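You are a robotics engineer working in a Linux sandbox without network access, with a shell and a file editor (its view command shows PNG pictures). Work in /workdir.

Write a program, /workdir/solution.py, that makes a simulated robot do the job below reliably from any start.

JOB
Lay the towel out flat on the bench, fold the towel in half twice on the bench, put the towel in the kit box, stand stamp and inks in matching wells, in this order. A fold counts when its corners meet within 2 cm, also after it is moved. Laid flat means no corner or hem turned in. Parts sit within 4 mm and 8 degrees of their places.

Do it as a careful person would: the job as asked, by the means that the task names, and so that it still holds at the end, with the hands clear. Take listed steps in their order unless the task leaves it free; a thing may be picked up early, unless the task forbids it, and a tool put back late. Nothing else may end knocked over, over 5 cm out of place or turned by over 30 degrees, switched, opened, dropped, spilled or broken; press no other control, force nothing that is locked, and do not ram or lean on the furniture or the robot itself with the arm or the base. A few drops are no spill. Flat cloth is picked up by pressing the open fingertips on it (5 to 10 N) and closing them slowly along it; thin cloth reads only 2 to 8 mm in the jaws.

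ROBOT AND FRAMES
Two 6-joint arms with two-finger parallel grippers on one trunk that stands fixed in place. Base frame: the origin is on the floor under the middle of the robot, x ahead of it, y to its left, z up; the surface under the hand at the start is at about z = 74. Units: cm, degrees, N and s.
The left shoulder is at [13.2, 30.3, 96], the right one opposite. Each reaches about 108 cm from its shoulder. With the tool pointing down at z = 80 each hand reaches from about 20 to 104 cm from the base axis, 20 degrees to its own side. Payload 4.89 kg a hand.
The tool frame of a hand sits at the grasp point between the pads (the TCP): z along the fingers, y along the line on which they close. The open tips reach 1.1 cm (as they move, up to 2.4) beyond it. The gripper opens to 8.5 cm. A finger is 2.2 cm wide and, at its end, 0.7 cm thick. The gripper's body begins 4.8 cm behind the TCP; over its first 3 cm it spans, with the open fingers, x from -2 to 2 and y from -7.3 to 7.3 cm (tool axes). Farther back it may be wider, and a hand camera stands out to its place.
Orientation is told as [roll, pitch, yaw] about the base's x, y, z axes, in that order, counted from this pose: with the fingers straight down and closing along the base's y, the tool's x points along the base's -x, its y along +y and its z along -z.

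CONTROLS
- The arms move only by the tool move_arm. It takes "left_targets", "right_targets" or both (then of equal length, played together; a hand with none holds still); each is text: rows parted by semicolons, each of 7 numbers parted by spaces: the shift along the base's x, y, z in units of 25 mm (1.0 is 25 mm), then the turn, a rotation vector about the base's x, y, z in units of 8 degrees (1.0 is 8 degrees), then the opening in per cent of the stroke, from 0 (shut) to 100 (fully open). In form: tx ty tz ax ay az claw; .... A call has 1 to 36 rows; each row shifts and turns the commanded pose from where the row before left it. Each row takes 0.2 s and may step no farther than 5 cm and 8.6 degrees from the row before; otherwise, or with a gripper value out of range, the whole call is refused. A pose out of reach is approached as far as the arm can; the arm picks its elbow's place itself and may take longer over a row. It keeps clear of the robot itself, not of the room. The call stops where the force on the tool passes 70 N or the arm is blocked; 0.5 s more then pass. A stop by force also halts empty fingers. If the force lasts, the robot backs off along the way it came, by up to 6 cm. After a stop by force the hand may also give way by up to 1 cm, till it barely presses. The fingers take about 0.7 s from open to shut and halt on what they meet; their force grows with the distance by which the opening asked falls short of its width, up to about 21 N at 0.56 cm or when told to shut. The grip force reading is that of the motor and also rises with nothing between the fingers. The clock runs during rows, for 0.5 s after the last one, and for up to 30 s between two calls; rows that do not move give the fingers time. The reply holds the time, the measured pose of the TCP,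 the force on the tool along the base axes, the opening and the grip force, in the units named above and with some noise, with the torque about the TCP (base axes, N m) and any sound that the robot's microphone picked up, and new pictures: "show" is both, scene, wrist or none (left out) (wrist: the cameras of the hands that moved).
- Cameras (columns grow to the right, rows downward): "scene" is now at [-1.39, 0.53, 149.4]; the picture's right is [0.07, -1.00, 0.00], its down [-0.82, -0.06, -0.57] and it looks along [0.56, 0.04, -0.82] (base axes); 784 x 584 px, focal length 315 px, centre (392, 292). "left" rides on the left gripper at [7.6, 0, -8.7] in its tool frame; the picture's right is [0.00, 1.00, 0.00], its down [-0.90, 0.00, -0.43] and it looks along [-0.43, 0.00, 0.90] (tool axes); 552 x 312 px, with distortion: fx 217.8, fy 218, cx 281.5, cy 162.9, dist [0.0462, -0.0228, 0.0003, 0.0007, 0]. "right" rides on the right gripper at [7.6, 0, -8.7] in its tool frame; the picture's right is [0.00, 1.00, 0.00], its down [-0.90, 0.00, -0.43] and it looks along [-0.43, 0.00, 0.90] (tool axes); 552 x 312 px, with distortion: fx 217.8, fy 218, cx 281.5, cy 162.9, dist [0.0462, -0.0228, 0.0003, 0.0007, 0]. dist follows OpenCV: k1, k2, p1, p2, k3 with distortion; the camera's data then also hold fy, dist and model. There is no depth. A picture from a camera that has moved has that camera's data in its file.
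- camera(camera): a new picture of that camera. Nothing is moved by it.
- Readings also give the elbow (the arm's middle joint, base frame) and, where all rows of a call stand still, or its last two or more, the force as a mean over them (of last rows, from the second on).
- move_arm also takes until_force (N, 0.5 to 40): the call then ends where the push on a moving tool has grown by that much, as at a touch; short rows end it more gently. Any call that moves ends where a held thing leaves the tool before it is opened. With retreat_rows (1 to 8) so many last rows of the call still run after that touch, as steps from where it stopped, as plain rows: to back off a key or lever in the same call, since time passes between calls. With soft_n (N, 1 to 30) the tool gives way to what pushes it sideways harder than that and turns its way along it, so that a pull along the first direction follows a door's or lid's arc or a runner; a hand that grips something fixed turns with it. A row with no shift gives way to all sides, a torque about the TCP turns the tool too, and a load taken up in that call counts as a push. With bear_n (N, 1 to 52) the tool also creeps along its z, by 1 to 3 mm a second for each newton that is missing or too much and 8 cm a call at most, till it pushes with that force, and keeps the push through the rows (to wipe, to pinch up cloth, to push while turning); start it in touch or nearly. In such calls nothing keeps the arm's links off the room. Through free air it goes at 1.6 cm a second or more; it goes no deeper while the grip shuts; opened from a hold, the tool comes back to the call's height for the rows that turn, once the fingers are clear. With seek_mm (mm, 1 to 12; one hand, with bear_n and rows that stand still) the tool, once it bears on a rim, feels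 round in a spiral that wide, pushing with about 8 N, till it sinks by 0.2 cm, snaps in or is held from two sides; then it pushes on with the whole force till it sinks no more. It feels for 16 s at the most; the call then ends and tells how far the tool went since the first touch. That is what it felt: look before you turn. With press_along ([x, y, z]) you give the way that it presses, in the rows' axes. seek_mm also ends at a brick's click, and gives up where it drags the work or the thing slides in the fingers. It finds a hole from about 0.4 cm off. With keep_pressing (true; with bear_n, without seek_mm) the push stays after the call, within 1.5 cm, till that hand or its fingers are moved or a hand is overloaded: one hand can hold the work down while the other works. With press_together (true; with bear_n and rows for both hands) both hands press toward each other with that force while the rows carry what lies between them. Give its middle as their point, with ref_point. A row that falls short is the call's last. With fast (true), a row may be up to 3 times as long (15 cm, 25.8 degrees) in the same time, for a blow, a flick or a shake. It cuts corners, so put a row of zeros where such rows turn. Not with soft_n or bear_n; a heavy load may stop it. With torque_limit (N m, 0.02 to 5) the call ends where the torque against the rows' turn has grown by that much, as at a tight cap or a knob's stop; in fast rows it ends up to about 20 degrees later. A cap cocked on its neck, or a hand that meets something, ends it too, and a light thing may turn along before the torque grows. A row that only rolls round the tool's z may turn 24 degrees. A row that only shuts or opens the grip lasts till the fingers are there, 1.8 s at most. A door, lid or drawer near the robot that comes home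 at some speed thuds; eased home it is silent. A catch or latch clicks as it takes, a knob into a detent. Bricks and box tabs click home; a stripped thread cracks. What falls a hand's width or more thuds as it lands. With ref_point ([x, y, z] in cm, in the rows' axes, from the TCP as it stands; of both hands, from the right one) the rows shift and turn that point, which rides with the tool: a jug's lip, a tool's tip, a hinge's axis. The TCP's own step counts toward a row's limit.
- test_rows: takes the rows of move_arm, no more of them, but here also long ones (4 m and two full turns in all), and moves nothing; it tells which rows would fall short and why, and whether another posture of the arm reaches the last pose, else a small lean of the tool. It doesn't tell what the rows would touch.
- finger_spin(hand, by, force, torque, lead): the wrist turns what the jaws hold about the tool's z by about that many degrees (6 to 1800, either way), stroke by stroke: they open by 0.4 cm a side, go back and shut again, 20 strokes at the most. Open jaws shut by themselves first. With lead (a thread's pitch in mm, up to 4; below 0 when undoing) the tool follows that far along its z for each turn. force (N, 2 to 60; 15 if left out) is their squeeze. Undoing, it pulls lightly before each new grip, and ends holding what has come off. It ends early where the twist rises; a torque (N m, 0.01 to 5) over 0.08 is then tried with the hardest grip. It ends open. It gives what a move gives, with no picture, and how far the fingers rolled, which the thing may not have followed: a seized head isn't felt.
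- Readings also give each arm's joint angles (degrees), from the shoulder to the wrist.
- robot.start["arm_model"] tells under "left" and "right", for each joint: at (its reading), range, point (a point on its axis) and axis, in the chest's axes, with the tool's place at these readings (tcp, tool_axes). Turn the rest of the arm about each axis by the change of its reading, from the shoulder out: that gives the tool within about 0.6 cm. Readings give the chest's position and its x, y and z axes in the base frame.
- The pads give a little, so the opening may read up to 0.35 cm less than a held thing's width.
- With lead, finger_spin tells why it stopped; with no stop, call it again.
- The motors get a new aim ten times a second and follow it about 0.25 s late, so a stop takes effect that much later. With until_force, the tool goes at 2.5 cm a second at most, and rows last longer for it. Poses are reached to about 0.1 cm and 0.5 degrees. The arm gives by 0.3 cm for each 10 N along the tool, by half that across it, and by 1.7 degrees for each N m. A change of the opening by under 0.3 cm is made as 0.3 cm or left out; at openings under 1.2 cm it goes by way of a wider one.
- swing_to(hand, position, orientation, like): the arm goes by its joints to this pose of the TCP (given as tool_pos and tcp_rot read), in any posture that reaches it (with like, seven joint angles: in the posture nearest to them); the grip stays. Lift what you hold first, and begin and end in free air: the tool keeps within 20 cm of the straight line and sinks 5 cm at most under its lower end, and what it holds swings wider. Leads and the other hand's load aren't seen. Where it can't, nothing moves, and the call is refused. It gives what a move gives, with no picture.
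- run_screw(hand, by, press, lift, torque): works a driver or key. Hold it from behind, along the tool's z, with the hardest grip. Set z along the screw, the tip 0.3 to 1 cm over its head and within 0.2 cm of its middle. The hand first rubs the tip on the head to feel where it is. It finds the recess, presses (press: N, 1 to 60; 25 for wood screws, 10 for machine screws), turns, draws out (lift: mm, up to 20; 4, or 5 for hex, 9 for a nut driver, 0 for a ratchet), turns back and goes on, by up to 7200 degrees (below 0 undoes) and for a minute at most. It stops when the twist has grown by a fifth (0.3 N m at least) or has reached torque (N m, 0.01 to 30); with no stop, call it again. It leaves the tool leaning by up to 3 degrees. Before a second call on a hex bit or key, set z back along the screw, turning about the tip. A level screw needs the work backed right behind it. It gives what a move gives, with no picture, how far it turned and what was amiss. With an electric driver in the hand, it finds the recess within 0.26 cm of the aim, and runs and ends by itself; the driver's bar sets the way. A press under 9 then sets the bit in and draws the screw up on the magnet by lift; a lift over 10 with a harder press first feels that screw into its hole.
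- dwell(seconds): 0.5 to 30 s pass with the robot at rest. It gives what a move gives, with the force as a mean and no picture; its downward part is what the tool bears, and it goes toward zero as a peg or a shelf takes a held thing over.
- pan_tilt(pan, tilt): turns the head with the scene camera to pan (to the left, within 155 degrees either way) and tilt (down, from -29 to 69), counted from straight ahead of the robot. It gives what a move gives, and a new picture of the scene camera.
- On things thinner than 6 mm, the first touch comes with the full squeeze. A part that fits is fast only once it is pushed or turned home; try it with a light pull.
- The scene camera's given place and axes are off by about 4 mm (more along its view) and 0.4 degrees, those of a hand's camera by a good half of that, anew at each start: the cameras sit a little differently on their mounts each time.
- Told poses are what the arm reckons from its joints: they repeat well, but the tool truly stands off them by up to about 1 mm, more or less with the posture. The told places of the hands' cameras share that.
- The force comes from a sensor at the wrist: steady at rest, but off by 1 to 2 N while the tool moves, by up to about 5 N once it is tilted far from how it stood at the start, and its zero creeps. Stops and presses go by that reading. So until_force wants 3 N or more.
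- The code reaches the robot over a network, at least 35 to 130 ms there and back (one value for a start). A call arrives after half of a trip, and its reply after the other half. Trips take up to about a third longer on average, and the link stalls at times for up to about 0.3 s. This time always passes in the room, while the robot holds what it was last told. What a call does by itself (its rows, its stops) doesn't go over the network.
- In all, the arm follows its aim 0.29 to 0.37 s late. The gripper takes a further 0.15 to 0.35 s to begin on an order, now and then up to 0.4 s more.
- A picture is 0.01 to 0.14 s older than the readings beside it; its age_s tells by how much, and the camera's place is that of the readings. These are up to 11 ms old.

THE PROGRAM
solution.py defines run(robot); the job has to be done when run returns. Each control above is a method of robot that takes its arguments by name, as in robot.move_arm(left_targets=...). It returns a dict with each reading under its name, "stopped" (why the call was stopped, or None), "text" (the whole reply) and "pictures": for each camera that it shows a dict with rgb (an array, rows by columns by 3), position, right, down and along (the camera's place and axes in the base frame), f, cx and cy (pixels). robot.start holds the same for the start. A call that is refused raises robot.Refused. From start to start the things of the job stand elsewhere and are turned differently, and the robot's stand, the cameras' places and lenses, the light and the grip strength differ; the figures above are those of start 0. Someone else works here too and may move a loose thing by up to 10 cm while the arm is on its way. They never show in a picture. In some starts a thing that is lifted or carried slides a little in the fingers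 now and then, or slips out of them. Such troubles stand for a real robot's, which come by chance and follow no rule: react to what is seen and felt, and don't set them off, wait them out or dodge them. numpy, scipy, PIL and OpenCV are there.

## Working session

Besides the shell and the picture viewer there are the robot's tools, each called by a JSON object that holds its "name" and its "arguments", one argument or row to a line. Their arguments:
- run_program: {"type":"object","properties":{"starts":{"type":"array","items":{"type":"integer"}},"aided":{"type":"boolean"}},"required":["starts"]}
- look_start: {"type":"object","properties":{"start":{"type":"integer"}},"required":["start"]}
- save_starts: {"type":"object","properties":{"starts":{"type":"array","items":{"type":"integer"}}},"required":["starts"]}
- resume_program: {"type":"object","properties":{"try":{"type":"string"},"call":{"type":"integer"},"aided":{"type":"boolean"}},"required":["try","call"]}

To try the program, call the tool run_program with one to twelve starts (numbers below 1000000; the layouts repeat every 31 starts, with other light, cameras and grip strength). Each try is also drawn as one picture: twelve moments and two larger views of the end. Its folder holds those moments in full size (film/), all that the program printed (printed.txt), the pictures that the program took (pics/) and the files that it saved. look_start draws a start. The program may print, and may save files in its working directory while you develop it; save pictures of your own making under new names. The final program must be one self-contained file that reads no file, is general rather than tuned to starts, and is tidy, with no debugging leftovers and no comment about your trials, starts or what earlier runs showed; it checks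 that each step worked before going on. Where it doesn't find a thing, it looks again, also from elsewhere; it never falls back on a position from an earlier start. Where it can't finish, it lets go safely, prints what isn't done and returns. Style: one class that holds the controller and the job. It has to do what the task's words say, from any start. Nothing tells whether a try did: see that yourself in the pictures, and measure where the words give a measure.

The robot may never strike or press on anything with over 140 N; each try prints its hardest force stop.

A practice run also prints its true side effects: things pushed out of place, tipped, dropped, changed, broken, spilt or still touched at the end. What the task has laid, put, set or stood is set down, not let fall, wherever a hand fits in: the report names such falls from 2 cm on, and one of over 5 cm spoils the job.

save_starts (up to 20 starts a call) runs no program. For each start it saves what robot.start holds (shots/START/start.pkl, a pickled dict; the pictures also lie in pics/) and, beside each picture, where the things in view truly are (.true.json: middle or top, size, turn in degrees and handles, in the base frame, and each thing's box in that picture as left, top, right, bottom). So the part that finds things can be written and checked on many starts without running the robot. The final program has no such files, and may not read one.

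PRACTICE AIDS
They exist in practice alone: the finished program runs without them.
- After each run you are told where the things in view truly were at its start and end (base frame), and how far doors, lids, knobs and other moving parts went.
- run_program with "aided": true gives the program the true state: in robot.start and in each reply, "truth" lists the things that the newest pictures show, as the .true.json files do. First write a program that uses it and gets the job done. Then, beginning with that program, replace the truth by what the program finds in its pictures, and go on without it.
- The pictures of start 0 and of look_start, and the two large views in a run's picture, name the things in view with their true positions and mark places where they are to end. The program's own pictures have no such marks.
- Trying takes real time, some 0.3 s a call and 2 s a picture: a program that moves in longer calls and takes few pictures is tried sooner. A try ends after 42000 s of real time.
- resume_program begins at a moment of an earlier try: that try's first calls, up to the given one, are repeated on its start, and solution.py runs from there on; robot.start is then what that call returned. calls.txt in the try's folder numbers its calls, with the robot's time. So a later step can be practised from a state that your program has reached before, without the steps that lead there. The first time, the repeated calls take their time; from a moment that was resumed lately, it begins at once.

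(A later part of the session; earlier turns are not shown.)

```bash
cd /workdir && sed -n 1,110p src/50_towel_hold.py; cat dev/v.sh dev/r.py dev/save.py; cat dev/harness.py; ls dev tmp | tr '\n' ' '
```

```text
    # ------------------------------------------------------------------ handling cloth

    def plan_grips(self, tips, bite=BITES[0], held=None):
        """The best way to pinch a tip with each of these hands, beside those `held`; or None."""
        options = {hand: list(self.grips_on(hand, tip, bite)) for hand, tip in tips.items()}
        options.update({hand: [grip] for hand, grip in (held or {}).items()})
        return self.cheapest(options, bite + 0.8)

    def grips_on(self, hand, tip, bite):
        """The ways to pinch a tip that leave the wrist free to turn it as far as planned.

        One finger stands on the cloth and the other sweeps the tip toward it.
        """
        now, hem = self.pose(hand)[3], tip.hem
        for swing in (0, 15, -15, 30, -30, 42, -42):
            out = self.toward(self.heading(tip.out) + swing)
            across, turns, slant = self.leftward(out), np.zeros(2), 0.0
            if hem:
                slant = np.clip(np.degrees(np.arcsin(SIDE[hand] * out @ hem.left)), 0, 60)
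                turns += hem.turn + self.wrap(self.heading(hem.out) - self.heading(out))
                turns[1] += hem.way * SIDE[hand] * slant
            inset = 2.2 * np.sin(np.radians(swing)) * min(abs(swing) / 45, 1)
            middle = tip.point + inset * across - (bite - 0.8) / 2 * out
            for pose in self.stances(hand, middle, out, 2.0, bite + 0.8):
                twist = abs(self.posture(hand, pose).twist + turns).max()
                if twist < WRIST_RANGE:
                    cost = (abs(swing) / 30 + (np.hypot(*pose[4:6]) / 30) ** 2 + twist / 600
                            + abs(pose[3] - now) / 900)
                    yield SimpleNamespace(pose=pose, out=out, bite=bite, cost=cost, tip=tip, slant=slant,
                                          hung_yaw=pose[3] + turns[0], last_yaw=pose[3] + turns[1])

    def was_laid(self, tip):
        return any(self.gap(tip.point, place) < 6.5 for place in self.laid)

    def stances(self, hand, middle, out, roll, opening, ways=(1,)):
        """The poses that set both fingertips on the bench round a point, one further `out`.

        They lean across the jaws, away from the arm's base (way 1) or toward it (way -1).
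        """
        feet = middle + np.outer((-1, 0, 1), (opening / 2 + 0.4) * out)
        if self.footing(feet) < 1.7:
            return
        outward = self.leftward(out)
        outward *= np.sign(outward @ (middle - self.arms[hand].base[:2]))
        for yaw, way in product(self.heading(out) + np.array([-90, 90]), ways):
            lean, across = 0 if way > 0 else 7, way * outward
            while lean < MAX_LEAN:
                heel = min(lean / 12, 1.0) * across
                pose = self.at(middle + heel, BENCH_Z, yaw, lean * across - roll * out)
                easy = self.comfortable(hand, self.shifted(pose, z=BENCH_Z + 2))
                if easy and self.headroom(pose, opening) > 0.5:
                    yield self.unwound(hand, pose)
                lean += 7 if easy or way < 0 or not lean else 2

    def close_up(self, grips):
        """For each hand, a closer look at the tip that it is about to pinch."""
        poses = {hand: self.viewpoint(hand, grip.tip.point - grip.tip.out, 22, [grip.pose[3]])
                 for hand, grip in grips.items()}
        self.travel(poses, over=BENCH_Z + 8, opening=STROKE)
        return {hand: self.same_tip(self.silhouette([self.picture(hand)], grip.tip.point, 13, 0.07),
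                                    grip.tip) for hand, grip in grips.items()}

    def same_tip(self, shape, tip, within=4.0):
        """A tip seen before, moved to where a closer view shows it."""
        tips = [other for other in (self.tips_of(shape) if shape else [])
                if self.gap(other.point, tip.point) < within and other.out @ tip.out > 0.2]
        if not tips:
            raise RuntimeError("the towel is not where it was")
        same = min(tips, key=lambda other: other.blunt + self.gap(other.point, tip.point) / 3)
        return self.changed(tip, point=same.point, out=tip.out if same.out @ tip.out > 0.85 else same.out)

    def pinch(self, grips, thickness=0.0):
        """Press the open fingertips on the cloth and shut them, the inner one staying in place."""
        self.touch_down({hand: grip.pose for hand, grip in grips.items()},
                        {hand: grip.bite + 0.8 for hand, grip in grips.items()})
        force, rows = (10, 10) if thickness else (8, 7)
        self.stroke({hand: grip.out for hand, grip in grips.items()}, 0.0, force, (4, rows, 3),
                    thickness)
        self.lift(grips, 1.5, step=1.0)

    def touch_down(self, poses, openings):
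        """Bring the hands over these poses and lower each until its fingertips rest there."""
        self.opening.update(openings)
        self.travel({hand: self.shifted(pose, z=BENCH_Z + 2.8) for hand, pose in poses.items()},
                    over=BENCH_Z + 9)
        self.settle(poses)

    def settle(self, poses):
        for hand, pose in poses.items():
            self.move({hand: [self.shifted(pose, z=BENCH_Z - 1.2)]}, step=0.4, ease=1, until_force=3.5)

    def stroke(self, ways, opening, force, timing, thickness=0.0):
        """Bear on the cloth and move the jaws, one finger staying put and one going its way.

        `timing` counts the rows before, during and after the jaws' motion.
        """
        before, during, after = timing
        rows = {}
        for hand, way in ways.items():
            widths = np.linspace(self.opening[hand], opening, during + 1)
            widths = np.pad(widths, (before, after), "edge")
            shifts = widths / 2 - 0.005 * (-1) ** np.arange(len(widths))
            sinking = self.shortening(np.maximum(widths, widths[0]))
            changes = np.column_stack([np.outer(shifts, way), -sinking, 0 * widths,
                                       -np.outer(self.roll_over(thickness, widths), way)])
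            rows[hand] = self.rows_along(hand, self.pose(hand) + changes - changes[0])
            rows[hand][:, 6] = 100 * widths[1:] / STROKE
            self.opening[hand] = opening
        self.send(rows, bear_n=force)

#!/bin/bash
cd /workdir; echo "$1" > dev/v.py; dev/build.sh dev/harness.py dev/gaps.py dev/saved.py dev/r.py dev/v.py; date +%T
VARS=[]
@resumed
def run(j):
    j.limit=5000; T0=time.time()
    way,sh={'072_start12:129':(-75,10),'072_start9:131':(-61,2)}[j.key]; hd=way; way=j.toward(way); A=np.array([[*way,0],[*j.leftward(way),0],[0,0,1]])
    P={h:j.shifted(j.pose(h),sh*way) for h in HANDS}; H=P['left'][2]-74; M=(P['left']+P['right'])[:2]/2
    def tl(p,t): return j.pose_of(p[:3],j.turn_of(j.at(p,0,0,-t*way))*j.turn_of(p))
    at=lambda L,hs=HANDS:{h:[tl(j.shifted(P[h],a*way,74+z),t) for a,z,t in L] for h in hs}
    def K(tag):
        m=(j.pose('left')+j.pose('right'))[:2]/2; k=((np.array(j.truth['towel']['own_corners'])-[*m,74.1])@A.T)[[3,0,1,2]]
        F=lambda v:' '.join('%.1f'%x for x in v); D=k[:,None]-k[None]
        print(tag,j.n,'x',F(k[:,0]),'y',F(k[:,1]),'z',F(k[:,2]),'gap %.1f/%.1f'%(np.linalg.norm(D[...,:2],axis=2).max(),np.linalg.norm(D,axis=2).max()),'top %.1f'%(j.truth['towel']['top_z']-74),j.width('left'),j.width('right'))
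    j.picture('scene')
    for i,(h0,t,op,back) in enumerate(VARS):
        j.move(at([(-5,H,0)]),step=2,ease=4); K('hang')
        j.play(at([(-12,H,0),(-3,H-1,0),(6,H-8,0)]),[1,1,1],fast=True)
        j.move(at([(25,h0,t)]),step=1.6,ease=3); K(' laid %s'%((h0,t,op,back),))
        b=back*op/2; j.opening.update(left=op,right=op); Q={h:j.pose(h) for h in HANDS}; j.play({h:[Q[h],j.raised(j.shifted(Q[h],-b*np.cos(np.radians(t))*way),b*np.sin(np.radians(t)))] for h in HANDS},[1,2]); j.call('dwell',seconds=1.5); K(' open'); j.picture('left'); j.picture('right')
        if i==len(VARS)-1: break
        j.opening.update(left=0,right=0); j.play({h:[Q[h]]*2 for h in HANDS},[2,2])
        j.move(at([(20,8,0),(8,H,0)]),step=2,ease=4)
    print(time.strftime('%T',time.gmtime(T0)),time.strftime('%T',time.gmtime()))
# usage: save.py run:call ...  -> dev/saved.py
import sys,pickle,glob,zlib,base64,numpy as np
sys.path.insert(0,'dev'); from t5 import recs
out={}
for a in sys.argv[1:]:
    run,n=a.split(':'); n=int(n)
    st=[r for r in recs('runs/'+run) if r[0]==n][0][2]
    fs=sorted(glob.glob(f'runs/{run}/ctx*.pkl')); f=([f for f in fs if int(f[-7:-4])<=n] or fs[:1])[-1]
    c=pickle.load(open(f,'rb')); b=c['bench']; b.grid=None; b.inside=np.float16(np.round(b.inside*8)/8); b.clear=np.float16(np.round(b.clear*8)/8)
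    out[a]=(st,c)
open('dev/saved.py','w').write('SAVED=%r\n'%base64.b64encode(zlib.compress(pickle.dumps(out),9)))

import builtins, pickle, time, sys, traceback
np.set_printoptions(precision=1, suppress=True, linewidth=200)
def log(*a):
    with open('log.txt','a') as f: builtins.print(*a,file=f)
def r1(v): return np.round(np.asarray(v,float),1).tolist()
class Dev(KitJob):
    def __init__(self, robot):
        super().__init__(robot); self.n=0; self.truth={}; self.t0=time.time(); self.note(robot.start,'start')
    def note(self,r,control):
        for t in r.get('truth') or []: self.truth[t['name']+('_top' if 'top' in t else '')]=t
        with open('states.pkl','ab') as f: pickle.dump((self.n,control,{k:v for k,v in self.state.items() if k not in('pictures','truth')},dict(self.truth),dict(self.mount_error)),f)
    limit=1000
    def call(self, control, **kw):
        if self.state['time']-self.robot.start['time']>self.limit: raise TimeoutError('late')
        names=[f.name for f in traceback.extract_stack()[:-1] if f.name not in('call','send','move','go','run','<module>','<dictcomp>','<listcomp>','picture','wrapper') and hasattr(self,f.name)]
        try: r=super().call(control,**kw)
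        except self.robot.Refused as e:
            log('REFUSED',control,'/'.join(names),str(e)[:200]); raise
        self.n+=1; self.note(r,control); s=self.state
        hands=[h for h in HANDS if h+'_targets' in kw]
        log(f"{self.n} t{s['time']:.0f} r{time.time()-self.t0:.0f}",'/'.join(names[-3:]),kw.get('camera',''),*[f"{h[0]}{r1(self.pose(h))} F{r1(s[h+'_force'])} w{s[h+'_grip_width']}".replace(', ',',') for h in hands],(r.get('stopped') or '')[:90] if hands else '')
        if 'seek_mm' in kw: log('   ',[l for l in r['text'].split('\n') if 'touch' in l or 'felt' in l or 'drag' in l])
        if getattr(self,'watch',None) and hands: t=self.truth[self.watch]; log('      ',t['centre'],t['yaw'],t['tilt'],self.truth['kit box']['centre'],self.truth['kit box']['yaw'],np.round(self.pose('right'),2).tolist(),s['right_torque'])
        return r
    def tw(self,tag=''):
        t=self.truth.get('towel')
        if t: log('   TOWEL',tag,str(t['own_corners']).replace(', ',','),t['lies_open'],t['top_z'])
    def keep(self,name,obj):
        pickle.dump(obj,open(name+'.pkl','wb'))
def guarded(f):
    def run(robot):
        j=Dev(robot)
        try: f(j)
        except Exception: log(traceback.format_exc()); print('EXC',traceback.format_exc().split(chr(10))[-2][-90:])
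    return run
def traced(name):
    f=getattr(KitJob,name)
    def wrapper(self,*a,**k):
        self.keep('ctx%03d'%self.n,{x:v for x,v in vars(self).items() if x in('bench','box','parts','site','towel_near','mount_error','done','laid','wood_seen')}) if name in('find_towel',) else None
        n0=self.n
        try: r=f(self,*a,**k)
        except RuntimeError as e: log('>>',name,'FAILED at',self.n,str(e)[:90]); raise
        if name in('find_towel','scan'):
            b=self.box_round(r); t=self.truth.get('towel',{})
            if b and t and r.area>1400:
                K=np.array(t['own_corners']); W=self.unit(np.roll(b.corners,-1,0)-b.corners); o=[]
                for i,c in enumerate(b.corners):
                    k=K[np.linalg.norm(K[:,:2]-c,axis=1).argmin()]; o.append(r1([(k[:2]-c)@W[i],-(k[:2]-c)@W[i-1],k[2]-74.1,b.missing[i]]))
                log('>> CORN',name,self.n,str(o).replace(' ',''))
            log('>> SEEN',self.n,'area',round(r.area/16.27),'true',t.get('lies_open'),*([b.sides,b.missing,round(b.stray,1)] if b else []),'Z',*([np.array(t['own_corners'])[:,2]-74.1,np.linalg.norm(np.diff(np.array(t['own_corners']+t['own_corners'][:1])[:,:2],axis=0),axis=1)] if t else []))
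            self.draw(r,f'v{self.n:03d}')
        elif name=='pinch':
            K=np.array(self.truth['towel']['own_corners']) if 'towel' in self.truth else np.zeros((1,3)); out=[]
            for h,g in a[0].items():
                d=K-self.pose(h)[:3]; i=np.linalg.norm(d,axis=1).argmin()
                out+=[h[0],'w',self.width(h),'c%d'%i,np.array([d[i,:2]@g.out,d[i,:2]@self.leftward(g.out),d[i,2]]),'lean',round(np.hypot(*g.pose[4:6])),'sl',round(getattr(g,'slant',0)),'sw',round(self.wrap(self.heading(g.out)-self.heading(getattr(g,'tip',g).out)))]
            log('>> pinch',self.n,*out)
        elif name in('release','put_down'): self.tw()
        if name=='iron_at': log('>> SCOOP',n0,self.n,*[f"{h[0]} {r1(f.flaw.point)} {round(self.heading(f.out))} {f.flaw.size:.1f}".replace(', ',',') for h,f in a[0].items()],'passes',None)
        if name=='spread': log('>> spread',self.n,'side',a[0]['left'].tip.hem.side,'way',a[0]['left'].tip.hem.way)
        if name=='tauten': log('>> span',round(r,1))
        if name in('trail','put_down','slide'): log('>>',name,'done',self.n)
        return r
    setattr(Dev,name,wrapper)
for name in('find_towel','pinch','release','spread','draw_out','trail','put_down','slide','iron_at','scan','tauten'): traced(name)
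def _sil(self,pictures,*a):
    self.last=pictures; return KitJob.silhouette(self,pictures,*a)
def _draw(self,shape,name):
    g=self.grid_around(shape.centre,36,0.2,74.25); W=0; I=0
    for p in self.last:
        rgb,v=self.sample(p,g.points); ray=g.points-p.position; w=(v*(ray[...,2]**2/(ray**2).sum(2))**16)[...,None]; W=W+w; I=I+w*rgb
    im=np.clip(I/(W+1e-30),0,255).astype(np.uint8)[::-1,::-1,::-1].copy()
    px=lambda p:tuple(int(round(v)) for v in (len(im)-1-(np.asarray(p)[:2]-g.origin)/g.cell)[::-1])
    for p,c in zip(shape.outline[::4],shape.cut[::4]): cv2.circle(im,px(p),0,(0,0,255) if c else (0,255,0))
    for t in self.tips_of(shape):
        if t.angle<140: cv2.putText(im,str(round(t.angle)),px(t.point+3*t.out+[-1,2]),0,.35,(0,0,160))
    for i,c in enumerate(self.truth.get('towel',{}).get('own_corners',[])): cv2.circle(im,px(c),3,(255,0,255))
    cv2.putText(im,name,(3,12),0,.45,(0,0,0)); cv2.imwrite(name+'.png',im)
Dev.silhouette=_sil; Dev.draw=_draw
def resumed(f):
    """for resume_program: finds the earlier try by its start state and restores the job's memory"""
    def run(robot):
        import zlib,base64
        saved=pickle.loads(zlib.decompress(base64.b64decode(SAVED)))
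        key=min(saved,key=lambda k:abs(saved[k][0]['time']-robot.start['time'])*0.05+np.linalg.norm(np.subtract(saved[k][0]['left_tool_pos'],robot.start['left_tool_pos']))+np.linalg.norm(np.subtract(saved[k][0]['right_tool_pos'],robot.start['right_tool_pos'])))
        st,ctx=saved[key]
        robot.start.setdefault('arm_model',st['arm_model'])
        for k,v in st.items(): robot.start.setdefault(k,v)
        j=Dev(robot); vars(j).update(ctx); j.key=key; log('>> resumed',key)
        j.bench.grid=j.grid(ROOM,0.5,BENCH_Z); j.bench.inside=np.minimum(np.float32(j.bench.inside),j.bench.grid.points[...,0]-20); j.bench.clear=np.float32(j.bench.clear)
        for h in HANDS:
            if j.width(h)<1: j.opening[h]=0.0
        try: f(j)
        except Exception: log(traceback.format_exc()); print('EXC',traceback.format_exc().split(chr(10))[-2][-90:])
    return run
def gaps(j,tag):
    if 'towel' not in j.truth: return
    K=np.array(j.truth['towel']['own_corners']); d=lambda a,b:round(float(np.linalg.norm(K[a]-K[b])),1)
    A=np.array([[*j.site.ahead,0],[*j.site.left,0],[0,0,1]]); low=K[:,2].argmin()
    log('>> GAP',tag,j.n,'03/12',d(0,3),d(1,2),*(['01/23',d(0,1),d(2,3),'02/13',d(0,2),d(1,3),str(r1((K-[*K[low,:2],74.1])@A.T)).replace(' ','')] if d(0,1)<25 else [r1(A@(K[0]-K[3])),r1(A@(K[1]-K[2]))]),'top',round(j.truth['towel']['top_z']-74,1))
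dev: base.py bot.py build.sh bx.py byc.py byc2.py core.py cr.py crop.py cz.py e1.py e2.py e3.py e4.py e5.py ed.py f1.py f2.py f3.py f4.py g1.py g2.py gaps.py gs.py harness.py hc.py last.sh lint.py ly.py m1.py m2.py m3.py maps.py mk.py mont.py nudge.py off.py own.py pin.py pl.sh pp.py r.py rel.py rep.py rl.sh rz.py rz2.py save.py saved.py sc.py seq.py sh.py sil.py sk.py slip.py sp.py sp2.py st.py sum.sh t1.py t2.py t3.py t4.py t5.py t6.py t7.py t8.py v.py v.sh v2.sh vis.py vs.py w1.py w2.py w3.py w4.py w5.py w6.py w7.py w8.py w9.py x.py x1.py x2.py x3.py z.py zm.py  tmp: a.png bh.py c.py c10.txt c7.txt ch2.py ch3.py chain.py d.py dm.py done e.py e1.py e2.py e3.py e4.py e46.py e46b.py e49.py eb.py f.py f1.txt f1t.py f2.py f2.txt fake.py feas.py fh.py fk.sh fk3.py fl.py g.py gh.py gl.py i.py ir.py k.py l l.png lg.py m0.png m1.png m2.png m3.png m4.png o1 o1.txt o2 o2.txt p.py pc.py ps.py pw.py q.py r.png r_landing.py s.py sh13.pkl sh15.pkl src_016 src_029 src_031 src_035 src_038 src_039 src_040 src_043 src_044 src_045 src_049 src_057 src_071 src_072 src_075 sw.py t22.py t29.py three.py tr.txt two.py two2.py why.py x.py z.py z2.py z3.py 
```

```bash
cd /workdir && cat dev/nudge.py | head -40; sed -n '/^118 /,/^141 /p' runs/080_start25/log.txt | grep -v '^>>' | cut -c1-200; grep -B2 -A2 -i 'force' runs/080_start25/log.txt | grep -iE 'passed|70|block' | cut -c1-300 | head; ls runs/080_start25/pics | tr '\n' ' ' | cut -c1-1500 | tail -c 700
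```

```text
# which calls moved things other than the towel
import sys,glob; sys.path.insert(0,'dev'); from t5 import *
for run in sorted(r for a in sys.argv[1:] for r in glob.glob('runs/'+a+'*')):
    L={int(l.split()[0]):l.split()[3] for l in open(run+'/log.txt') if l[0].isdigit() and len(l.split())>3}; last={}
    for n,c,s,T,_ in recs(run):
        for k,t in T.items():
            if 'towel' in k or 'centre' not in t or '_top' in k: continue
            v=np.array([*t['centre'],t.get('yaw',0)/10,t.get('tilt',0)/10])
            if k in last and np.abs(v-last[k][1]).max()>0.45 and not any('seat' in x or 'insert' in x or 'part' in x or 'clasp' in x or 'pick' in x for m,x in L.items() if n-25<m<=n):
                print(run[5:],k,n,v-last[k][1])
            if k not in last or np.abs(v-last[k][1]).max()>0.45: last[k]=(n,v)
118 t293 r1046 pick_up/pinch_ruck/set_jaws  r[76.0,8.6,75.3,165.6,-6.6,1.8] F[0.4,-0.6,1.2] w0.38 
119 t293 r1048 fold_across scene 
120 t295 r1069 fold_across/fly  l[63.4,11.9,80.0,-14.6,6.7,-1.9] F[-0.8,0.4,-0.5] w0.32 r[76.0,8.6,80.0,165.6,-6.6,1.8] F[0.0,-0.6,-0.4] w0.38 
121 t301 r1129 fold_across/fly/carry  l[50.8,-14.4,97.8,1.9,7.1,-19.7] F[0.7,0.1,-2.0] w0.32 r[64.0,-14.2,97.8,180.8,-7.5,0.1] F[0.4,0.4,0.1] w0.38 
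122 t304 r1152 fly/swing_down/carry  l[50.8,-7.3,97.8,1.8,7.6,-19.8] F[-0.2,0.2,-1.9] w0.32 r[64.0,-7.2,97.8,180.3,-6.8,-4.0] F[0.2,-0.9,-0.1] w0.38 
123 t305 r1164 fly/swing_down/play  l[50.7,3.6,89.8,1.9,7.6,-19.9] F[1.0,0.4,-1.9] w0.32 r[63.9,3.6,89.9,180.1,-6.5,-10.4] F[-0.1,-0.4,-0.3] w0.38 
124 t310 r1209 swing_down/draw_down/carry  l[50.4,22.4,75.1,2.9,7.8,-29.5] F[0.7,0.1,-1.5] w0.32 r[63.5,22.7,75.2,180.6,-6.9,0.0] F[-0.1,-0.4,1.2] w0.38 
125 t312 r1223 fold_across/ease_jaws/play  l[50.4,21.5,75.7,2.9,7.8,-29.5] F[1.1,0.7,-2.4] w2.8 r[63.6,21.6,75.1,180.6,-6.9,0.0] F[-0.1,0.4,1.1] w2.8 
126 t315 r1240 fold_across  
127 t315 r1241 fold_across/check_pad left 
128 t315 r1242 fold_across/check_pad right 
129 t317 r1254 box_towel/ease_jaws/play  l[50.3,22.5,75.2,2.4,7.5,-29.7] F[0.5,-0.4,-0.7] w0.32 r[63.5,22.8,75.2,180.6,-6.9,-0.1] F[0.4,-0.9,0.7] w0.35 
130 t317 r1256 box_towel scene 
131 t320 r1273 box_towel/fly  l[50.4,22.4,80.0,2.4,7.5,-29.7] F[0.8,0.7,-2.1] w0.28 r[63.5,22.7,79.9,180.6,-6.9,0.0] F[0.1,-0.3,-0.7] w0.35 
132 t327 r1340 box_towel/fly/carry  l[42.9,-9.3,101.3,-62.1,3.0,-6.1] F[-0.2,-0.4,-0.6] w0.28 r[48.9,-20.9,101.4,117.3,-3.2,6.1] F[0.7,0.4,0.2] w0.32 
133 t331 r1364 box_towel/fly/carry  l[41.1,-24.9,101.4,-90.4,0.2,-7.2] F[0.1,0.5,-0.7] w0.28 r[41.0,-38.0,101.4,90.3,0.2,7.2] F[0.1,0.3,-0.2] w0.32 
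134 t337 r1419 fly/draw_down/carry  l[69.8,-24.8,76.1,-89.8,0.1,-7.2] F[-0.5,-0.3,1.2] w0.28 r[69.9,-38.0,76.0,90.0,-0.1,6.8] F[-0.6,-0.2,0.5] w0.32 
135 t338 r1428 box_towel/release_ridge/set_jaws  l[69.8,-24.8,76.0,-89.8,0.1,-7.2] F[-0.4,0.3,-0.4] w1.78 r[69.9,-38.0,76.0,90.0,-0.1,6.8] F[-0.5,0.0,0.1] w1.85 
136 t341 r1435 box_towel/release_ridge  l[69.8,-12.9,87.0,-89.7,0.0,-3.5] F[0.0,-0.4,-1.4] w1.78 r[69.8,-50.0,87.0,90.0,-0.4,3.5] F[0.3,0.0,-0.1] w1.85 
137 t343 r1436 find_box/views_over/travel  r[58.7,-44.1,102.5,90.0,0.4,0.2] F[0.2,-0.3,0.0] w1.85 
138 t343 r1437 box_towel/find_box/views_over right 
139 t349 r1440 find_towel/look_at/travel  r[59.9,-33.5,98.6,-90.4,-0.0,-0.1] F[0.0,-0.2,0.4] w8.5 
140 t349 r1441 inspect/find_towel/look_at right 
141 t353 r1443 travel/make_way/park  r[48.1,-38.1,99.9,0.2,-0.1,0.2] F[0.4,-0.3,0.2] w8.5 
148 t370 r1499 fetch/pinch/lift  l[59.5,-33.8,75.2,-0.0,1.2,-1.1] F[0.2,0.0,-0.5] w0.56 
149 t372 r1523 draw_out/fetch/lift  l[60.6,-32.9,98.6,0.4,17.4,-12.5] F[1.0,1.7,-5.7] w0.56 stopped in row 12 (left hand): the force on the tool passed its limit at 88 N (the reading
151 t376 r1550 draw_out/fetch/put_down  l[61.2,-29.8,99.2,5.0,22.0,-6.8] F[3.5,2.3,-7.6] w0.56 stopped in row 6 (left hand): the force on the tool passed its limit at 83 N (the readings
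206 t508 r2070 iron_at/touch_down/settle  r[54.2,-6.9,74.2,135.4,-2.4,-2.7] F[0.2,-0.5,1.6] w1.23 stopped in row 10 (right hand): the force on the tool changed by as much as was asked; the
234 t570 r2269 spread/fling/carry  l[64.7,30.7,110.5,-90.1,4.4,-0.0] F[-0.2,-0.7,-0.7] w0.21 r[64.7,-10.8,110.5,-90.0,12.6,4.6] F[0.1,0.0,0.7] w0.17 
259 t621 r2370 iron_at/touch_down/settle  r[76.8,-11.2,74.2,56.5,3.4,-2.0] F[-0.3,-0.4,2.0] w1.23 stopped in row 10 (right hand): the force on the tool changed by as much as was asked; the
270 t642 r2409 iron/iron_at/stroke  r[79.7,-12.7,73.3,49.1,0.3,-0.5] F[-1.8,0.4,5.7] w7.31 
ght.png 113_scene.json 113_scene.png 122_scene.json 122_scene.png 133_right.json 133_right.png 135_left.json 135_left.png 137_left.json 137_left.png 148_scene.json 148_scene.png 157_left.json 157_left.png 158_right.json 158_right.png 160_scene.json 160_scene.png 169_right.json 169_right.png 171_right.json 171_right.png 175_left.json 175_left.png 191_left.json 191_left.png 207_left.json 207_left.png 209_left.json 209_left.png 222_left.json 222_left.png 224_left.json 224_left.png 225_right.json 225_right.png 248_left.json 248_left.png 251_left.json 251_left.png 254_left.json 254_left.png 255_right.json 255_right.png 266_right.json 266_right.png 288_left.json 288_left.png 291_left.json 291_lef
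```

```bash
cd /workdir && cp dev/r.py tmp/r_open.py && python3 dev/save.py 080_start25:128 080_start25:110 080_start13:276 080_start11:119 080_start5:112 && cat > dev/r.py <<'EOF'
OPS=''
@resumed
def run(j):
    j.limit=5000; T0=time.time()
    way=j.toward(90.6); hem=np.array([way[1],-way[0]]); A=np.array([[*way,0],[*hem,0],[0,0,1]]); O=np.array([*j.pose('left')[:2]+way-2.2*hem,74.1]); order=[2,1,0,3]; H='right'
    W=lambda x,y:O[:2]+x*way+y*hem
    def C(): return ((np.array(j.truth['towel']['own_corners'])-O)@A.T)[order]
    def K(tag):
        k=C(); F=lambda v:' '.join('%.1f'%x for x in v); D=k[:,None]-k[None]
        print(tag,j.n,'x',F(k[:,0]),'y',F(k[:,1]),'z',F(k[:,2]),'gap %.1f/%.1f'%(np.linalg.norm(D[...,:2],axis=2).max(),np.linalg.norm(D,axis=2).max()),'top %.1f'%(j.truth['towel']['top_z']-74),j.width(H))
    def free():
        j.move({H:[j.raised(j.pose(H),7)]},step=2.5); K('free')
    def look():
        k=C().mean(0); j.travel({H:j.at(W(k[0]+3,k[1]-3),74+12,180)},over=80,opening=8.5); j.picture(H)
    def down(p,yaw,op):
        yaw=90+j.wrap(yaw-90,180); P=j.at(p,74,yaw); j.opening[H]=op; j.move({H:[j.shifted(j.pose(H),z=80),j.shifted(P,z=80),j.shifted(P,z=76-(op>3))]}); j.move({H:[j.shifted(P,z=72)]},step=.4,ease=1,until_force=3.5); return j.pose(H)
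    def up(): j.move({H:[j.raised(j.pose(H),5)]})
    def slide(by,f=3): j.play({H:[j.shifted(j.pose(H),by)]},[max(3,int(np.linalg.norm(by)/.5))],bear_n=f)
    def pat_long(over=0.):
        k=C(); y0=k[:,1].max()+1.5; down(W(k[:,0].max()+1.2,y0),j.heading(hem)+90,0); slide((k[:,1].min()+.7-over-y0)*hem); K(' long'); slide(2*hem); up(); K('long')
    def pat_short(over=0.):
        k=C(); x0=k[:,0].min()-1.5; down(W(x0,k[:,1].min()-1.2),j.heading(way)+90,0); slide((k[:,0].max()-.7+over-x0)*way); K(' short'); slide(-2*way); up(); K('short')
    def squeeze(h,to,lift=0):
        k=C(); m=(k[:,:2].max(0)+k[:,:2].min(0))/2; u=j.unit(m); p=m-(h-1.1)*u; out=u[0]*way+u[1]*hem
        down(W(*p),j.heading(out),8.0); j.stroke({H:0*way},to,4,(2,9,3)); K(' squeezed'); j.picture(H)
        if lift:
            P=j.pose(H); j.move({H:[j.shifted(j.raised(P,lift),-.15*lift*out)]},step=2); K(' lifted'); j.picture('scene'); j.move({H:[j.raised(P,.3)]},step=1.5); K(' lowered')
        j.stroke({H:0*way},7.5,2,(1,5,2)); up(); K('opened')
    def press(x,y,by=(0,0),f=10):
        down(W(x,y),90,0); slide(by[0]*way+by[1]*hem+1e-3,f); K(' pressed'); up(); K('press %s'%((x,y,by),))
    j.picture('scene'); K('start')
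    exec(OPS,dict(globals(),**locals()))
    print(time.strftime('%T',time.gmtime(T0)),time.strftime('%T',time.gmtime()))
EOF
dev/v.sh "OPS='free();look();pat_long();pat_short();look();squeeze(1.2,2.4);look();press(-20.3,1.3);press(0,17);look();squeeze(2,0,8);look()'"
```

```text
13:32:48
```

{"name": "resume_program", "arguments": {
  "try": "080_start25",
  "call": 128,
  "aided": true
}}

```text
start 25: the program ran to its end; ended at 421 s after 46 calls; force stops 0; side effects: none; picture: runs/081_start25/film.png
truly, at the start (base frame, cm): towel middle [76.7, 16.5, 76.3], its own corners [[73.8, 28.4, 74.1], [82.9, 17.0, 74.1], [65.1, 9.1, 74.1], [75.8, 28.2, 74.4]], 16% lying open; bench top [82.3, -39.5, 74.0], turned -90.0 degrees; kit box top [58.8, -31.2, 74.5], turned -90.0 degrees; dot stamp middle [60.2, -56.6, 77.6], turned 173.0 degrees; red ink pot middle [66.8, -57.3, 76.9], turned -97.0 degrees; yellow ink pot middle [53.7, -55.8, 76.9], turned -97.0 degrees; green ink pot middle [48.0, -56.3, 76.9], turned -50.0 degrees; blue ink pot middle [73.3, -58.1, 76.9], turned -97.0 degrees; kit box middle [58.8, -34.5, 75.8], turned -90.0 degrees; ink tray middle [60.2, -56.6, 74.5], turned -97.0 degrees
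truly, at the end (base frame, cm): towel middle [59.1, 11.3, 74.8], its own corners [[67.3, 1.9, 74.4], [66.8, 3.2, 74.9], [68.3, 3.6, 74.1], [67.0, 1.0, 74.6]], 24% lying open; bench top [82.3, -39.5, 74.0], turned -90.0 degrees; kit box top [58.8, -31.2, 74.5], turned -90.0 degrees; dot stamp middle [60.2, -56.6, 77.6], turned 173.0 degrees; red ink pot middle [66.8, -57.3, 76.9], turned -97.0 degrees; yellow ink pot middle [53.7, -55.8, 76.9], turned -97.0 degrees; blue ink pot middle [73.3, -58.1, 76.9], turned -97.0 degrees; kit box middle [58.8, -34.5, 75.8], turned -90.0 degrees
start 1 x -19.7 -21.7 -21.8 -21.3 y 19.4 17.0 18.2 18.6 z 0.0 0.0 0.0 0.1 gap 3.2/3.2 top 2.9 2.8
free 2 x -19.7 -21.7 -21.8 -21.3 y 19.4 17.0 18.2 18.6 z 0.0 0.0 0.0 0.1 gap 3.2/3.2 top 2.9 2.8
 long 7 x -19.7 -21.8 -21.7 -21.5 y 17.1 15.8 16.5 17.2 z 0.0 0.9 0.0 0.6 gap 2.5/2.6 top 2.9 0.0
long 9 x -19.8 -22.0 -22.0 -21.5 y 17.8 16.3 17.6 18.0 z 0.0 0.0 0.0 0.3 gap 2.7/2.7 top 2.9 0.0
 short 12 x -19.2 -19.4 -18.9 -19.2 y 18.2 16.3 17.5 17.9 z 0.0 0.0 0.4 1.3 gap 1.9/2.1 top 3.4 0.0
short 14 x -19.6 -20.5 -20.6 -20.9 y 18.2 16.6 17.6 18.1 z 0.0 0.1 0.0 1.0 gap 1.9/1.9 top 2.5 0.0
 squeezed 19 x -19.9 -19.3 -19.3 -20.2 y 17.6 16.5 17.6 17.9 z 0.0 0.2 0.6 1.5 gap 1.6/2.1 top 3.0 2.06
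opened 22 x -19.9 -20.4 -20.4 -20.8 y 18.1 16.7 17.7 18.2 z 0.0 0.2 0.0 1.0 gap 1.5/1.7 top 2.5 7.53
 pressed 27 x -19.9 -20.4 -20.6 -20.9 y 18.1 16.6 17.7 18.2 z 0.0 0.4 0.0 0.7 gap 1.6/1.7 top 2.1 0.0
press (-20.3, 1.3, (0, 0)) 28 x -19.9 -20.4 -20.6 -20.9 y 18.1 16.6 17.7 18.2 z 0.0 0.4 0.0 0.7 gap 1.6/1.7 top 2.1 0.0
 pressed 31 x -19.9 -20.4 -20.6 -20.9 y 18.1 16.6 17.7 18.2 z 0.0 0.4 0.0 0.7 gap 1.6/1.7 top 2.1 0.0
press (0, 17, (0, 0)) 32 x -19.9 -20.4 -20.6 -20.9 y 18.1 16.6 17.7 18.2 z 0.0 0.4 0.0 0.7 gap 1.6/1.7 top 2.1 0.0
 squeezed 38 x -20.1 -19.5 -21.0 -21.0 y 18.0 16.9 18.0 17.8 z -0.1 0.4 1.3 2.5 gap 1.8/2.8 top 3.5 0.35
 lifted 40 x -19.1 -18.7 -20.0 -20.0 y 17.1 16.1 17.1 17.0 z 6.9 8.3 9.2 10.4 gap 1.6/3.6 top 11.2 0.35
 lowered 42 x -19.9 -19.5 -21.0 -20.9 y 18.3 16.9 17.9 17.8 z 0.0 0.7 1.6 2.8 gap 1.7/3.0 top 4.6 0.35
opened 44 x -19.1 -19.5 -20.8 -21.7 y 19.9 18.4 18.9 18.6 z 0.0 0.8 0.3 0.5 gap 2.9/2.9 top 4.0 7.53
13:44:33 13:49:05
```

```bash
cd /workdir && ls runs/081_start25/pics/*.png | tr '\n' ' '; cat > dev/ps.py <<'EOF'
# ps.py COLS RUN names...  -> tmp/a.png
import sys,cv2,glob,numpy as np,os
c=int(sys.argv[1]); fs=[sorted(glob.glob(f'runs/{sys.argv[2]}/pics/{n}*.png'))[0] for n in sys.argv[3:]]
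I=[cv2.resize(cv2.imread(f),(552,312)) for f in fs]
while len(I)%c: I.append(0*I[0])
if os.path.exists('tmp/a.png'): os.remove('tmp/a.png')
cv2.imwrite('tmp/a.png',np.vstack([np.hstack(I[i:i+c]) for i in range(0,len(I),c)]))
EOF
dev/v.sh "OPS='free();squeeze(1.2,2.4);squeeze(1.2,2.4);squeeze(1.2,2.0);look();pat_long(.5);pat_short(.5);pat_long(.3);pat_short(.3);squeeze(1.2,2.4);look()'"
```

```text
runs/081_start25/pics/160_right.png runs/081_start25/pics/161_scene.png runs/081_start25/pics/164_right.png runs/081_start25/pics/177_right.png runs/081_start25/pics/182_right.png runs/081_start25/pics/187_right.png runs/081_start25/pics/199_right.png runs/081_start25/pics/203_right.png runs/081_start25/pics/206_scene.png runs/081_start25/pics/211_right.png 13:49:31
```

{"name": "resume_program", "arguments": {
  "try": "080_start25",
  "call": 128,
  "aided": true
}}

```text
start 25: the program ran to its end; ended at 414 s after 50 calls; force stops 0; side effects: towel is still touched; picture: runs/082_start25/film.png
truly, at the start (base frame, cm): towel middle [76.7, 16.5, 76.3], its own corners [[73.8, 28.4, 74.1], [82.9, 17.0, 74.1], [65.1, 9.1, 74.1], [75.8, 28.2, 74.4]], 16% lying open; bench top [82.3, -39.5, 74.0], turned -90.0 degrees; kit box top [58.8, -31.2, 74.5], turned -90.0 degrees; dot stamp middle [60.2, -56.6, 77.6], turned 173.0 degrees; red ink pot middle [66.8, -57.3, 76.9], turned -97.0 degrees; yellow ink pot middle [53.7, -55.8, 76.9], turned -97.0 degrees; green ink pot middle [48.0, -56.3, 76.9], turned -50.0 degrees; blue ink pot middle [73.3, -58.1, 76.9], turned -97.0 degrees; kit box middle [58.8, -34.5, 75.8], turned -90.0 degrees; ink tray middle [60.2, -56.6, 74.5], turned -97.0 degrees
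truly, at the end (base frame, cm): towel middle [58.0, 12.3, 74.4], its own corners [[66.0, 3.1, 74.2], [65.0, 2.6, 74.1], [66.1, 3.0, 74.1], [66.5, 1.9, 74.8]], 25% lying open; red ink pot middle [66.8, -57.3, 76.9], turned -97.0 degrees; blue ink pot middle [73.3, -58.1, 76.9], turned -97.0 degrees; kit box middle [58.8, -34.5, 75.8], turned -90.0 degrees
start 1 x -19.7 -21.7 -21.7 -21.3 y 19.4 17.0 18.2 18.6 z 0.0 0.0 0.0 0.1 gap 3.2/3.2 top 2.9 2.8
free 2 x -19.7 -21.7 -21.7 -21.3 y 19.4 17.0 18.2 18.6 z 0.0 0.0 0.0 0.1 gap 3.2/3.2 top 2.9 2.8
 squeezed 5 x -19.7 -21.6 -21.4 -21.1 y 19.4 17.1 18.4 18.7 z 0.0 0.0 0.0 0.2 gap 3.0/3.0 top 2.9 6.51
opened 8 x -19.9 -21.5 -21.5 -21.2 y 19.1 17.2 18.3 18.8 z 0.0 0.0 0.0 0.1 gap 2.5/2.5 top 2.5 7.56
 squeezed 11 x -19.8 -21.3 -21.1 -20.9 y 19.1 17.2 18.4 18.8 z 0.0 0.0 0.0 0.2 gap 2.5/2.5 top 2.5 5.53
opened 14 x -20.0 -21.4 -21.5 -21.3 y 18.8 17.2 18.4 18.7 z 0.0 0.0 0.0 0.1 gap 2.2/2.2 top 2.4 7.56
 squeezed 17 x -20.0 -21.3 -21.2 -21.1 y 18.9 17.2 18.5 18.7 z 0.0 0.0 0.0 0.2 gap 2.2/2.2 top 2.4 6.16
opened 20 x -19.9 -21.4 -21.4 -21.3 y 18.8 17.2 18.5 18.7 z 0.0 0.0 0.0 0.2 gap 2.3/2.3 top 2.4 7.56
 long 25 x -19.9 -21.4 -21.3 -21.5 y 16.8 16.1 17.0 16.3 z 0.0 0.0 0.0 1.2 gap 1.7/2.1 top 2.7 0.0
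long 27 x -19.9 -21.7 -21.6 -21.5 y 17.5 16.4 17.7 17.8 z 0.0 0.0 0.0 0.3 gap 2.1/2.1 top 2.3 0.0
 short 30 x -18.9 -18.8 -18.9 -19.0 y 17.6 16.3 17.5 17.8 z 0.0 0.0 0.2 0.6 gap 1.5/1.6 top 3.3 0.0
short 32 x -19.6 -20.7 -20.5 -21.3 y 17.8 16.1 17.5 17.8 z 0.0 0.0 0.0 0.6 gap 2.0/2.0 top 2.2 0.0
 long 35 x -19.6 -21.5 -21.6 -21.6 y 15.8 14.6 14.7 15.0 z 0.0 0.0 0.1 0.8 gap 2.3/2.3 top 3.9 0.0
long 37 x -19.5 -21.8 -21.8 -21.6 y 17.5 16.5 17.5 17.8 z 0.0 0.0 0.0 0.2 gap 2.5/2.5 top 2.3 0.0
 short 40 x -18.4 -18.5 -18.2 -18.2 y 17.5 16.4 17.5 17.7 z 0.0 0.0 0.3 1.0 gap 1.3/1.7 top 3.7 0.0
short 42 x -19.4 -20.8 -20.8 -20.8 y 17.8 16.7 17.8 18.1 z 0.0 0.0 0.0 0.1 gap 1.8/1.8 top 2.2 0.0
 squeezed 45 x -19.4 -20.5 -20.5 -20.4 y 17.8 16.7 17.9 18.2 z 0.0 0.0 0.0 0.3 gap 1.6/1.6 top 2.2 6.47
opened 48 x -19.6 -20.0 -19.5 -20.7 y 17.7 16.6 17.6 18.1 z 0.0 0.0 0.1 0.7 gap 1.7/1.8 top 2.2 7.56
13:49:40 13:54:18
```

```bash
cd /workdir && cat tmp/eb.py; grep '^>> K' runs/080_start25/log.txt | cut -c6-130 | grep -v 'f1\.\|see'; python3 dev/ps.py 2 081_start25 164 177 187 199
```

```text
import sys,glob,re,json,numpy as np
for r in sys.argv[1:]:
  for f in sorted(glob.glob(f'runs/{r}_start*/log.txt'),key=lambda s:int(re.findall(r'start(\d+)',s)[0])):
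    D={};W={}
    for l in open(f):
        m=re.match(r'>> K (\S+) \d+ (\[\[.*?\]\]).* w (\S+) (\S+)',l)
        if m and m[1] not in D: D[m[1]]=np.array(json.loads(m[2])); W[m[1]]=(m[3],m[4])
    if 'f2.hang' not in D or 'f1.pin' not in D: continue
    top=D['f1.pin'][:,0]<0; lead=D['f2.pin'][:,0]>0
    if top.sum()!=2 or lead.sum()!=2: continue
    try: o=[int(np.where((top==t)&(lead==l))[0][0]) for t,l in((1,1),(0,1),(0,0),(1,0))]  # bottom outer, bottom inner, top inner, top outer
    except IndexError: continue
    s=f.split('/')[1].replace('_start',':').ljust(7)+''.join(map(str,o))
    F=lambda v:' '.join('%4.1f'%x for x in v)
    k='f1.see' if 'f1.see' in D else 'f1.laid'; v=-D[k][o,0]; s+=' |f1 '+F(v-np.median(v))
    s+=' |pin y '+F(abs(D['f2.pin'][o,1]))+' |hang y '+F(abs(D['f2.hang'][o,1]))+' z '+F(D['f2.hang'][o,2]-D['f2.hang'][o,2].min())
    if 'f2.laid' in D: v=D['f2.laid'][o]; s+=' |laid y '+F(abs(v[:,1]))+' x '+F(v[:,0]-v[:,0].min())
    print(s,*W['f2.hang'])
f2.pin 120 [[-20.2,-7.6,0.0],[19.3,-8.4,0.0],[19.7,-8.6,0.1],[-20.3,-7.8,0.1]] | 40.0/40.0 | top 7.9 w 0.32 0.38
f2.hang 121 [[-0.8,-8.0,1.6],[-0.6,-7.4,1.5],[0.3,-9.6,2.4],[-2.6,-8.8,2.0]] | 3.0/3.0 | top 25.6 w 0.32 0.38
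f2.laid 124 [[-21.9,-9.1,0.0],[-21.9,-7.9,0.0],[-19.8,-10.4,0.0],[-21.4,-9.5,0.1]] | 3.2/3.2 | top 3.0 w 0.32 0.38
bx.pin 131 [[-20.6,-9.3,0.0],[-20.7,-8.1,0.0],[-18.5,-10.5,0.0],[-20.1,-9.8,0.1]] | 3.3/3.3 | top 7.6 w 0.28 0.35
bx.hang 133 [[-0.1,-8.8,4.8],[-0.2,-8.3,4.5],[0.9,-10.5,5.7],[-1.3,-9.8,5.5]] | 2.5/2.7 | top 29.1 w 0.28 0.32
bx.laid 134 [[-21.9,-8.6,0.6],[-22.0,-8.2,0.5],[-20.6,-10.0,0.5],[-21.6,-9.1,0.7]] | 2.3/2.3 | top 3.6 w 0.28 0.32
f2.pin 306 [[-19.4,-7.5,0.0],[19.6,-8.5,0.0],[19.2,-8.5,0.7],[-19.3,-7.8,0.1]] | 39.0/39.0 | top 8.1 w 0.35 0.32
f2.hang 307 [[0.3,-8.2,2.5],[0.0,-9.2,2.3],[1.7,-10.0,3.3],[-0.8,-9.1,3.3]] | 2.7/2.7 | top 26.1 w 0.35 0.32
f2.laid 310 [[-21.1,-9.4,0.2],[-21.0,-9.3,0.0],[-19.1,-11.6,0.0],[-20.2,-10.1,0.2]] | 3.0/3.0 | top 3.9 w 0.38 0.32
bx.pin 317 [[-19.6,-9.7,0.2],[-19.6,-9.4,0.0],[-17.7,-11.7,0.0],[-18.8,-10.3,0.3]] | 3.0/3.0 | top 7.8 w 0.35 0.32
bx.hang 319 [[-0.3,-8.8,5.4],[-0.3,-8.9,5.1],[1.4,-10.2,6.3],[-1.3,-10.5,6.8]] | 2.7/2.8 | top 29.5 w 0.35 0.28
bx.laid 320 [[-20.7,-9.8,0.6],[-20.8,-9.7,0.5],[-19.2,-11.0,0.5],[-19.8,-10.6,0.6]] | 2.1/2.1 | top 4.5 w 0.35 0.32
```

View /workdir/tmp/a.png

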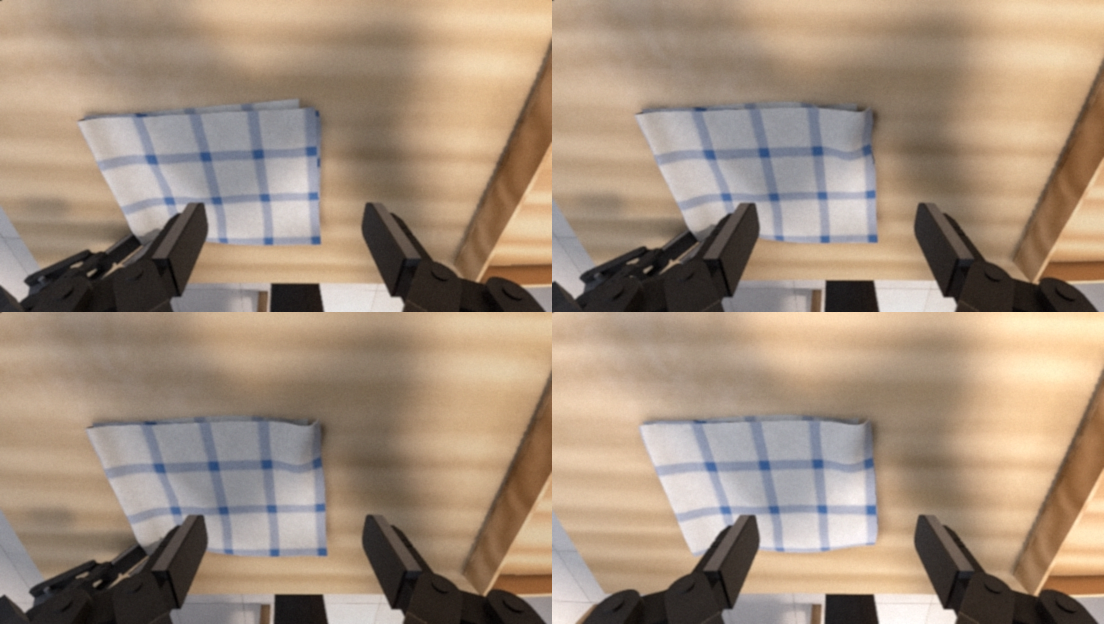

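```bash
cd /workdir && cat > tmp/pr.py <<'EOF'
import sys,glob,re
for r in sys.argv[1:]:
  for f in sorted(glob.glob(f'runs/{r}_start*/log.txt'),key=lambda s:int(re.findall(r'start(\d+)',s)[0])):
    s=''
    for l in open(f):
        t=l.split()
        if l.startswith('>> K f1.see') or l.startswith('>> K f1.laid'): top=re.search(r'top (\S+)',l)[1]; s=''
        if len(t)>4 and 'pinch_ruck' in t[3]:
            w=re.findall(r'([lr])\[[^\]]*?,[^\]]*?,([\d.]+),[^\]]*\] F\S+ w(\S+)',l); k=t[3].split('/')[-1]
            if k=='stroke': first=w[0][0]; s+=' P'+w[0][2][1:]
            elif k=='pinch_ruck' and len(w)==2: s+='>'+[x[2] for x in w if x[0]==first][0][1:]
            elif k=='set_jaws': s+=' g'+w[0][2]
        if l.startswith('>> K f2.pin'): print(f.split('/')[1].replace('_start',':').ljust(7),'top',top,first,s,'| lip',round(float(re.search(r'top (\S+)',l)[1])-6,1))
EOF
python3 tmp/pr.py 068 072 075 080
```

```text
Traceback (most recent call last):
  File "/workdir/tmp/pr.py", line 13, in <module>
    if l.startswith('>> K f2.pin'): print(f.split('/')[1].replace('_start',':').ljust(7),'top',top,first,s,'| lip',round(float(re.search(r'top (\S+)',l)[1])-6,1))
                                                                                               ^^^
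NameError: name 'top' is not defined
```

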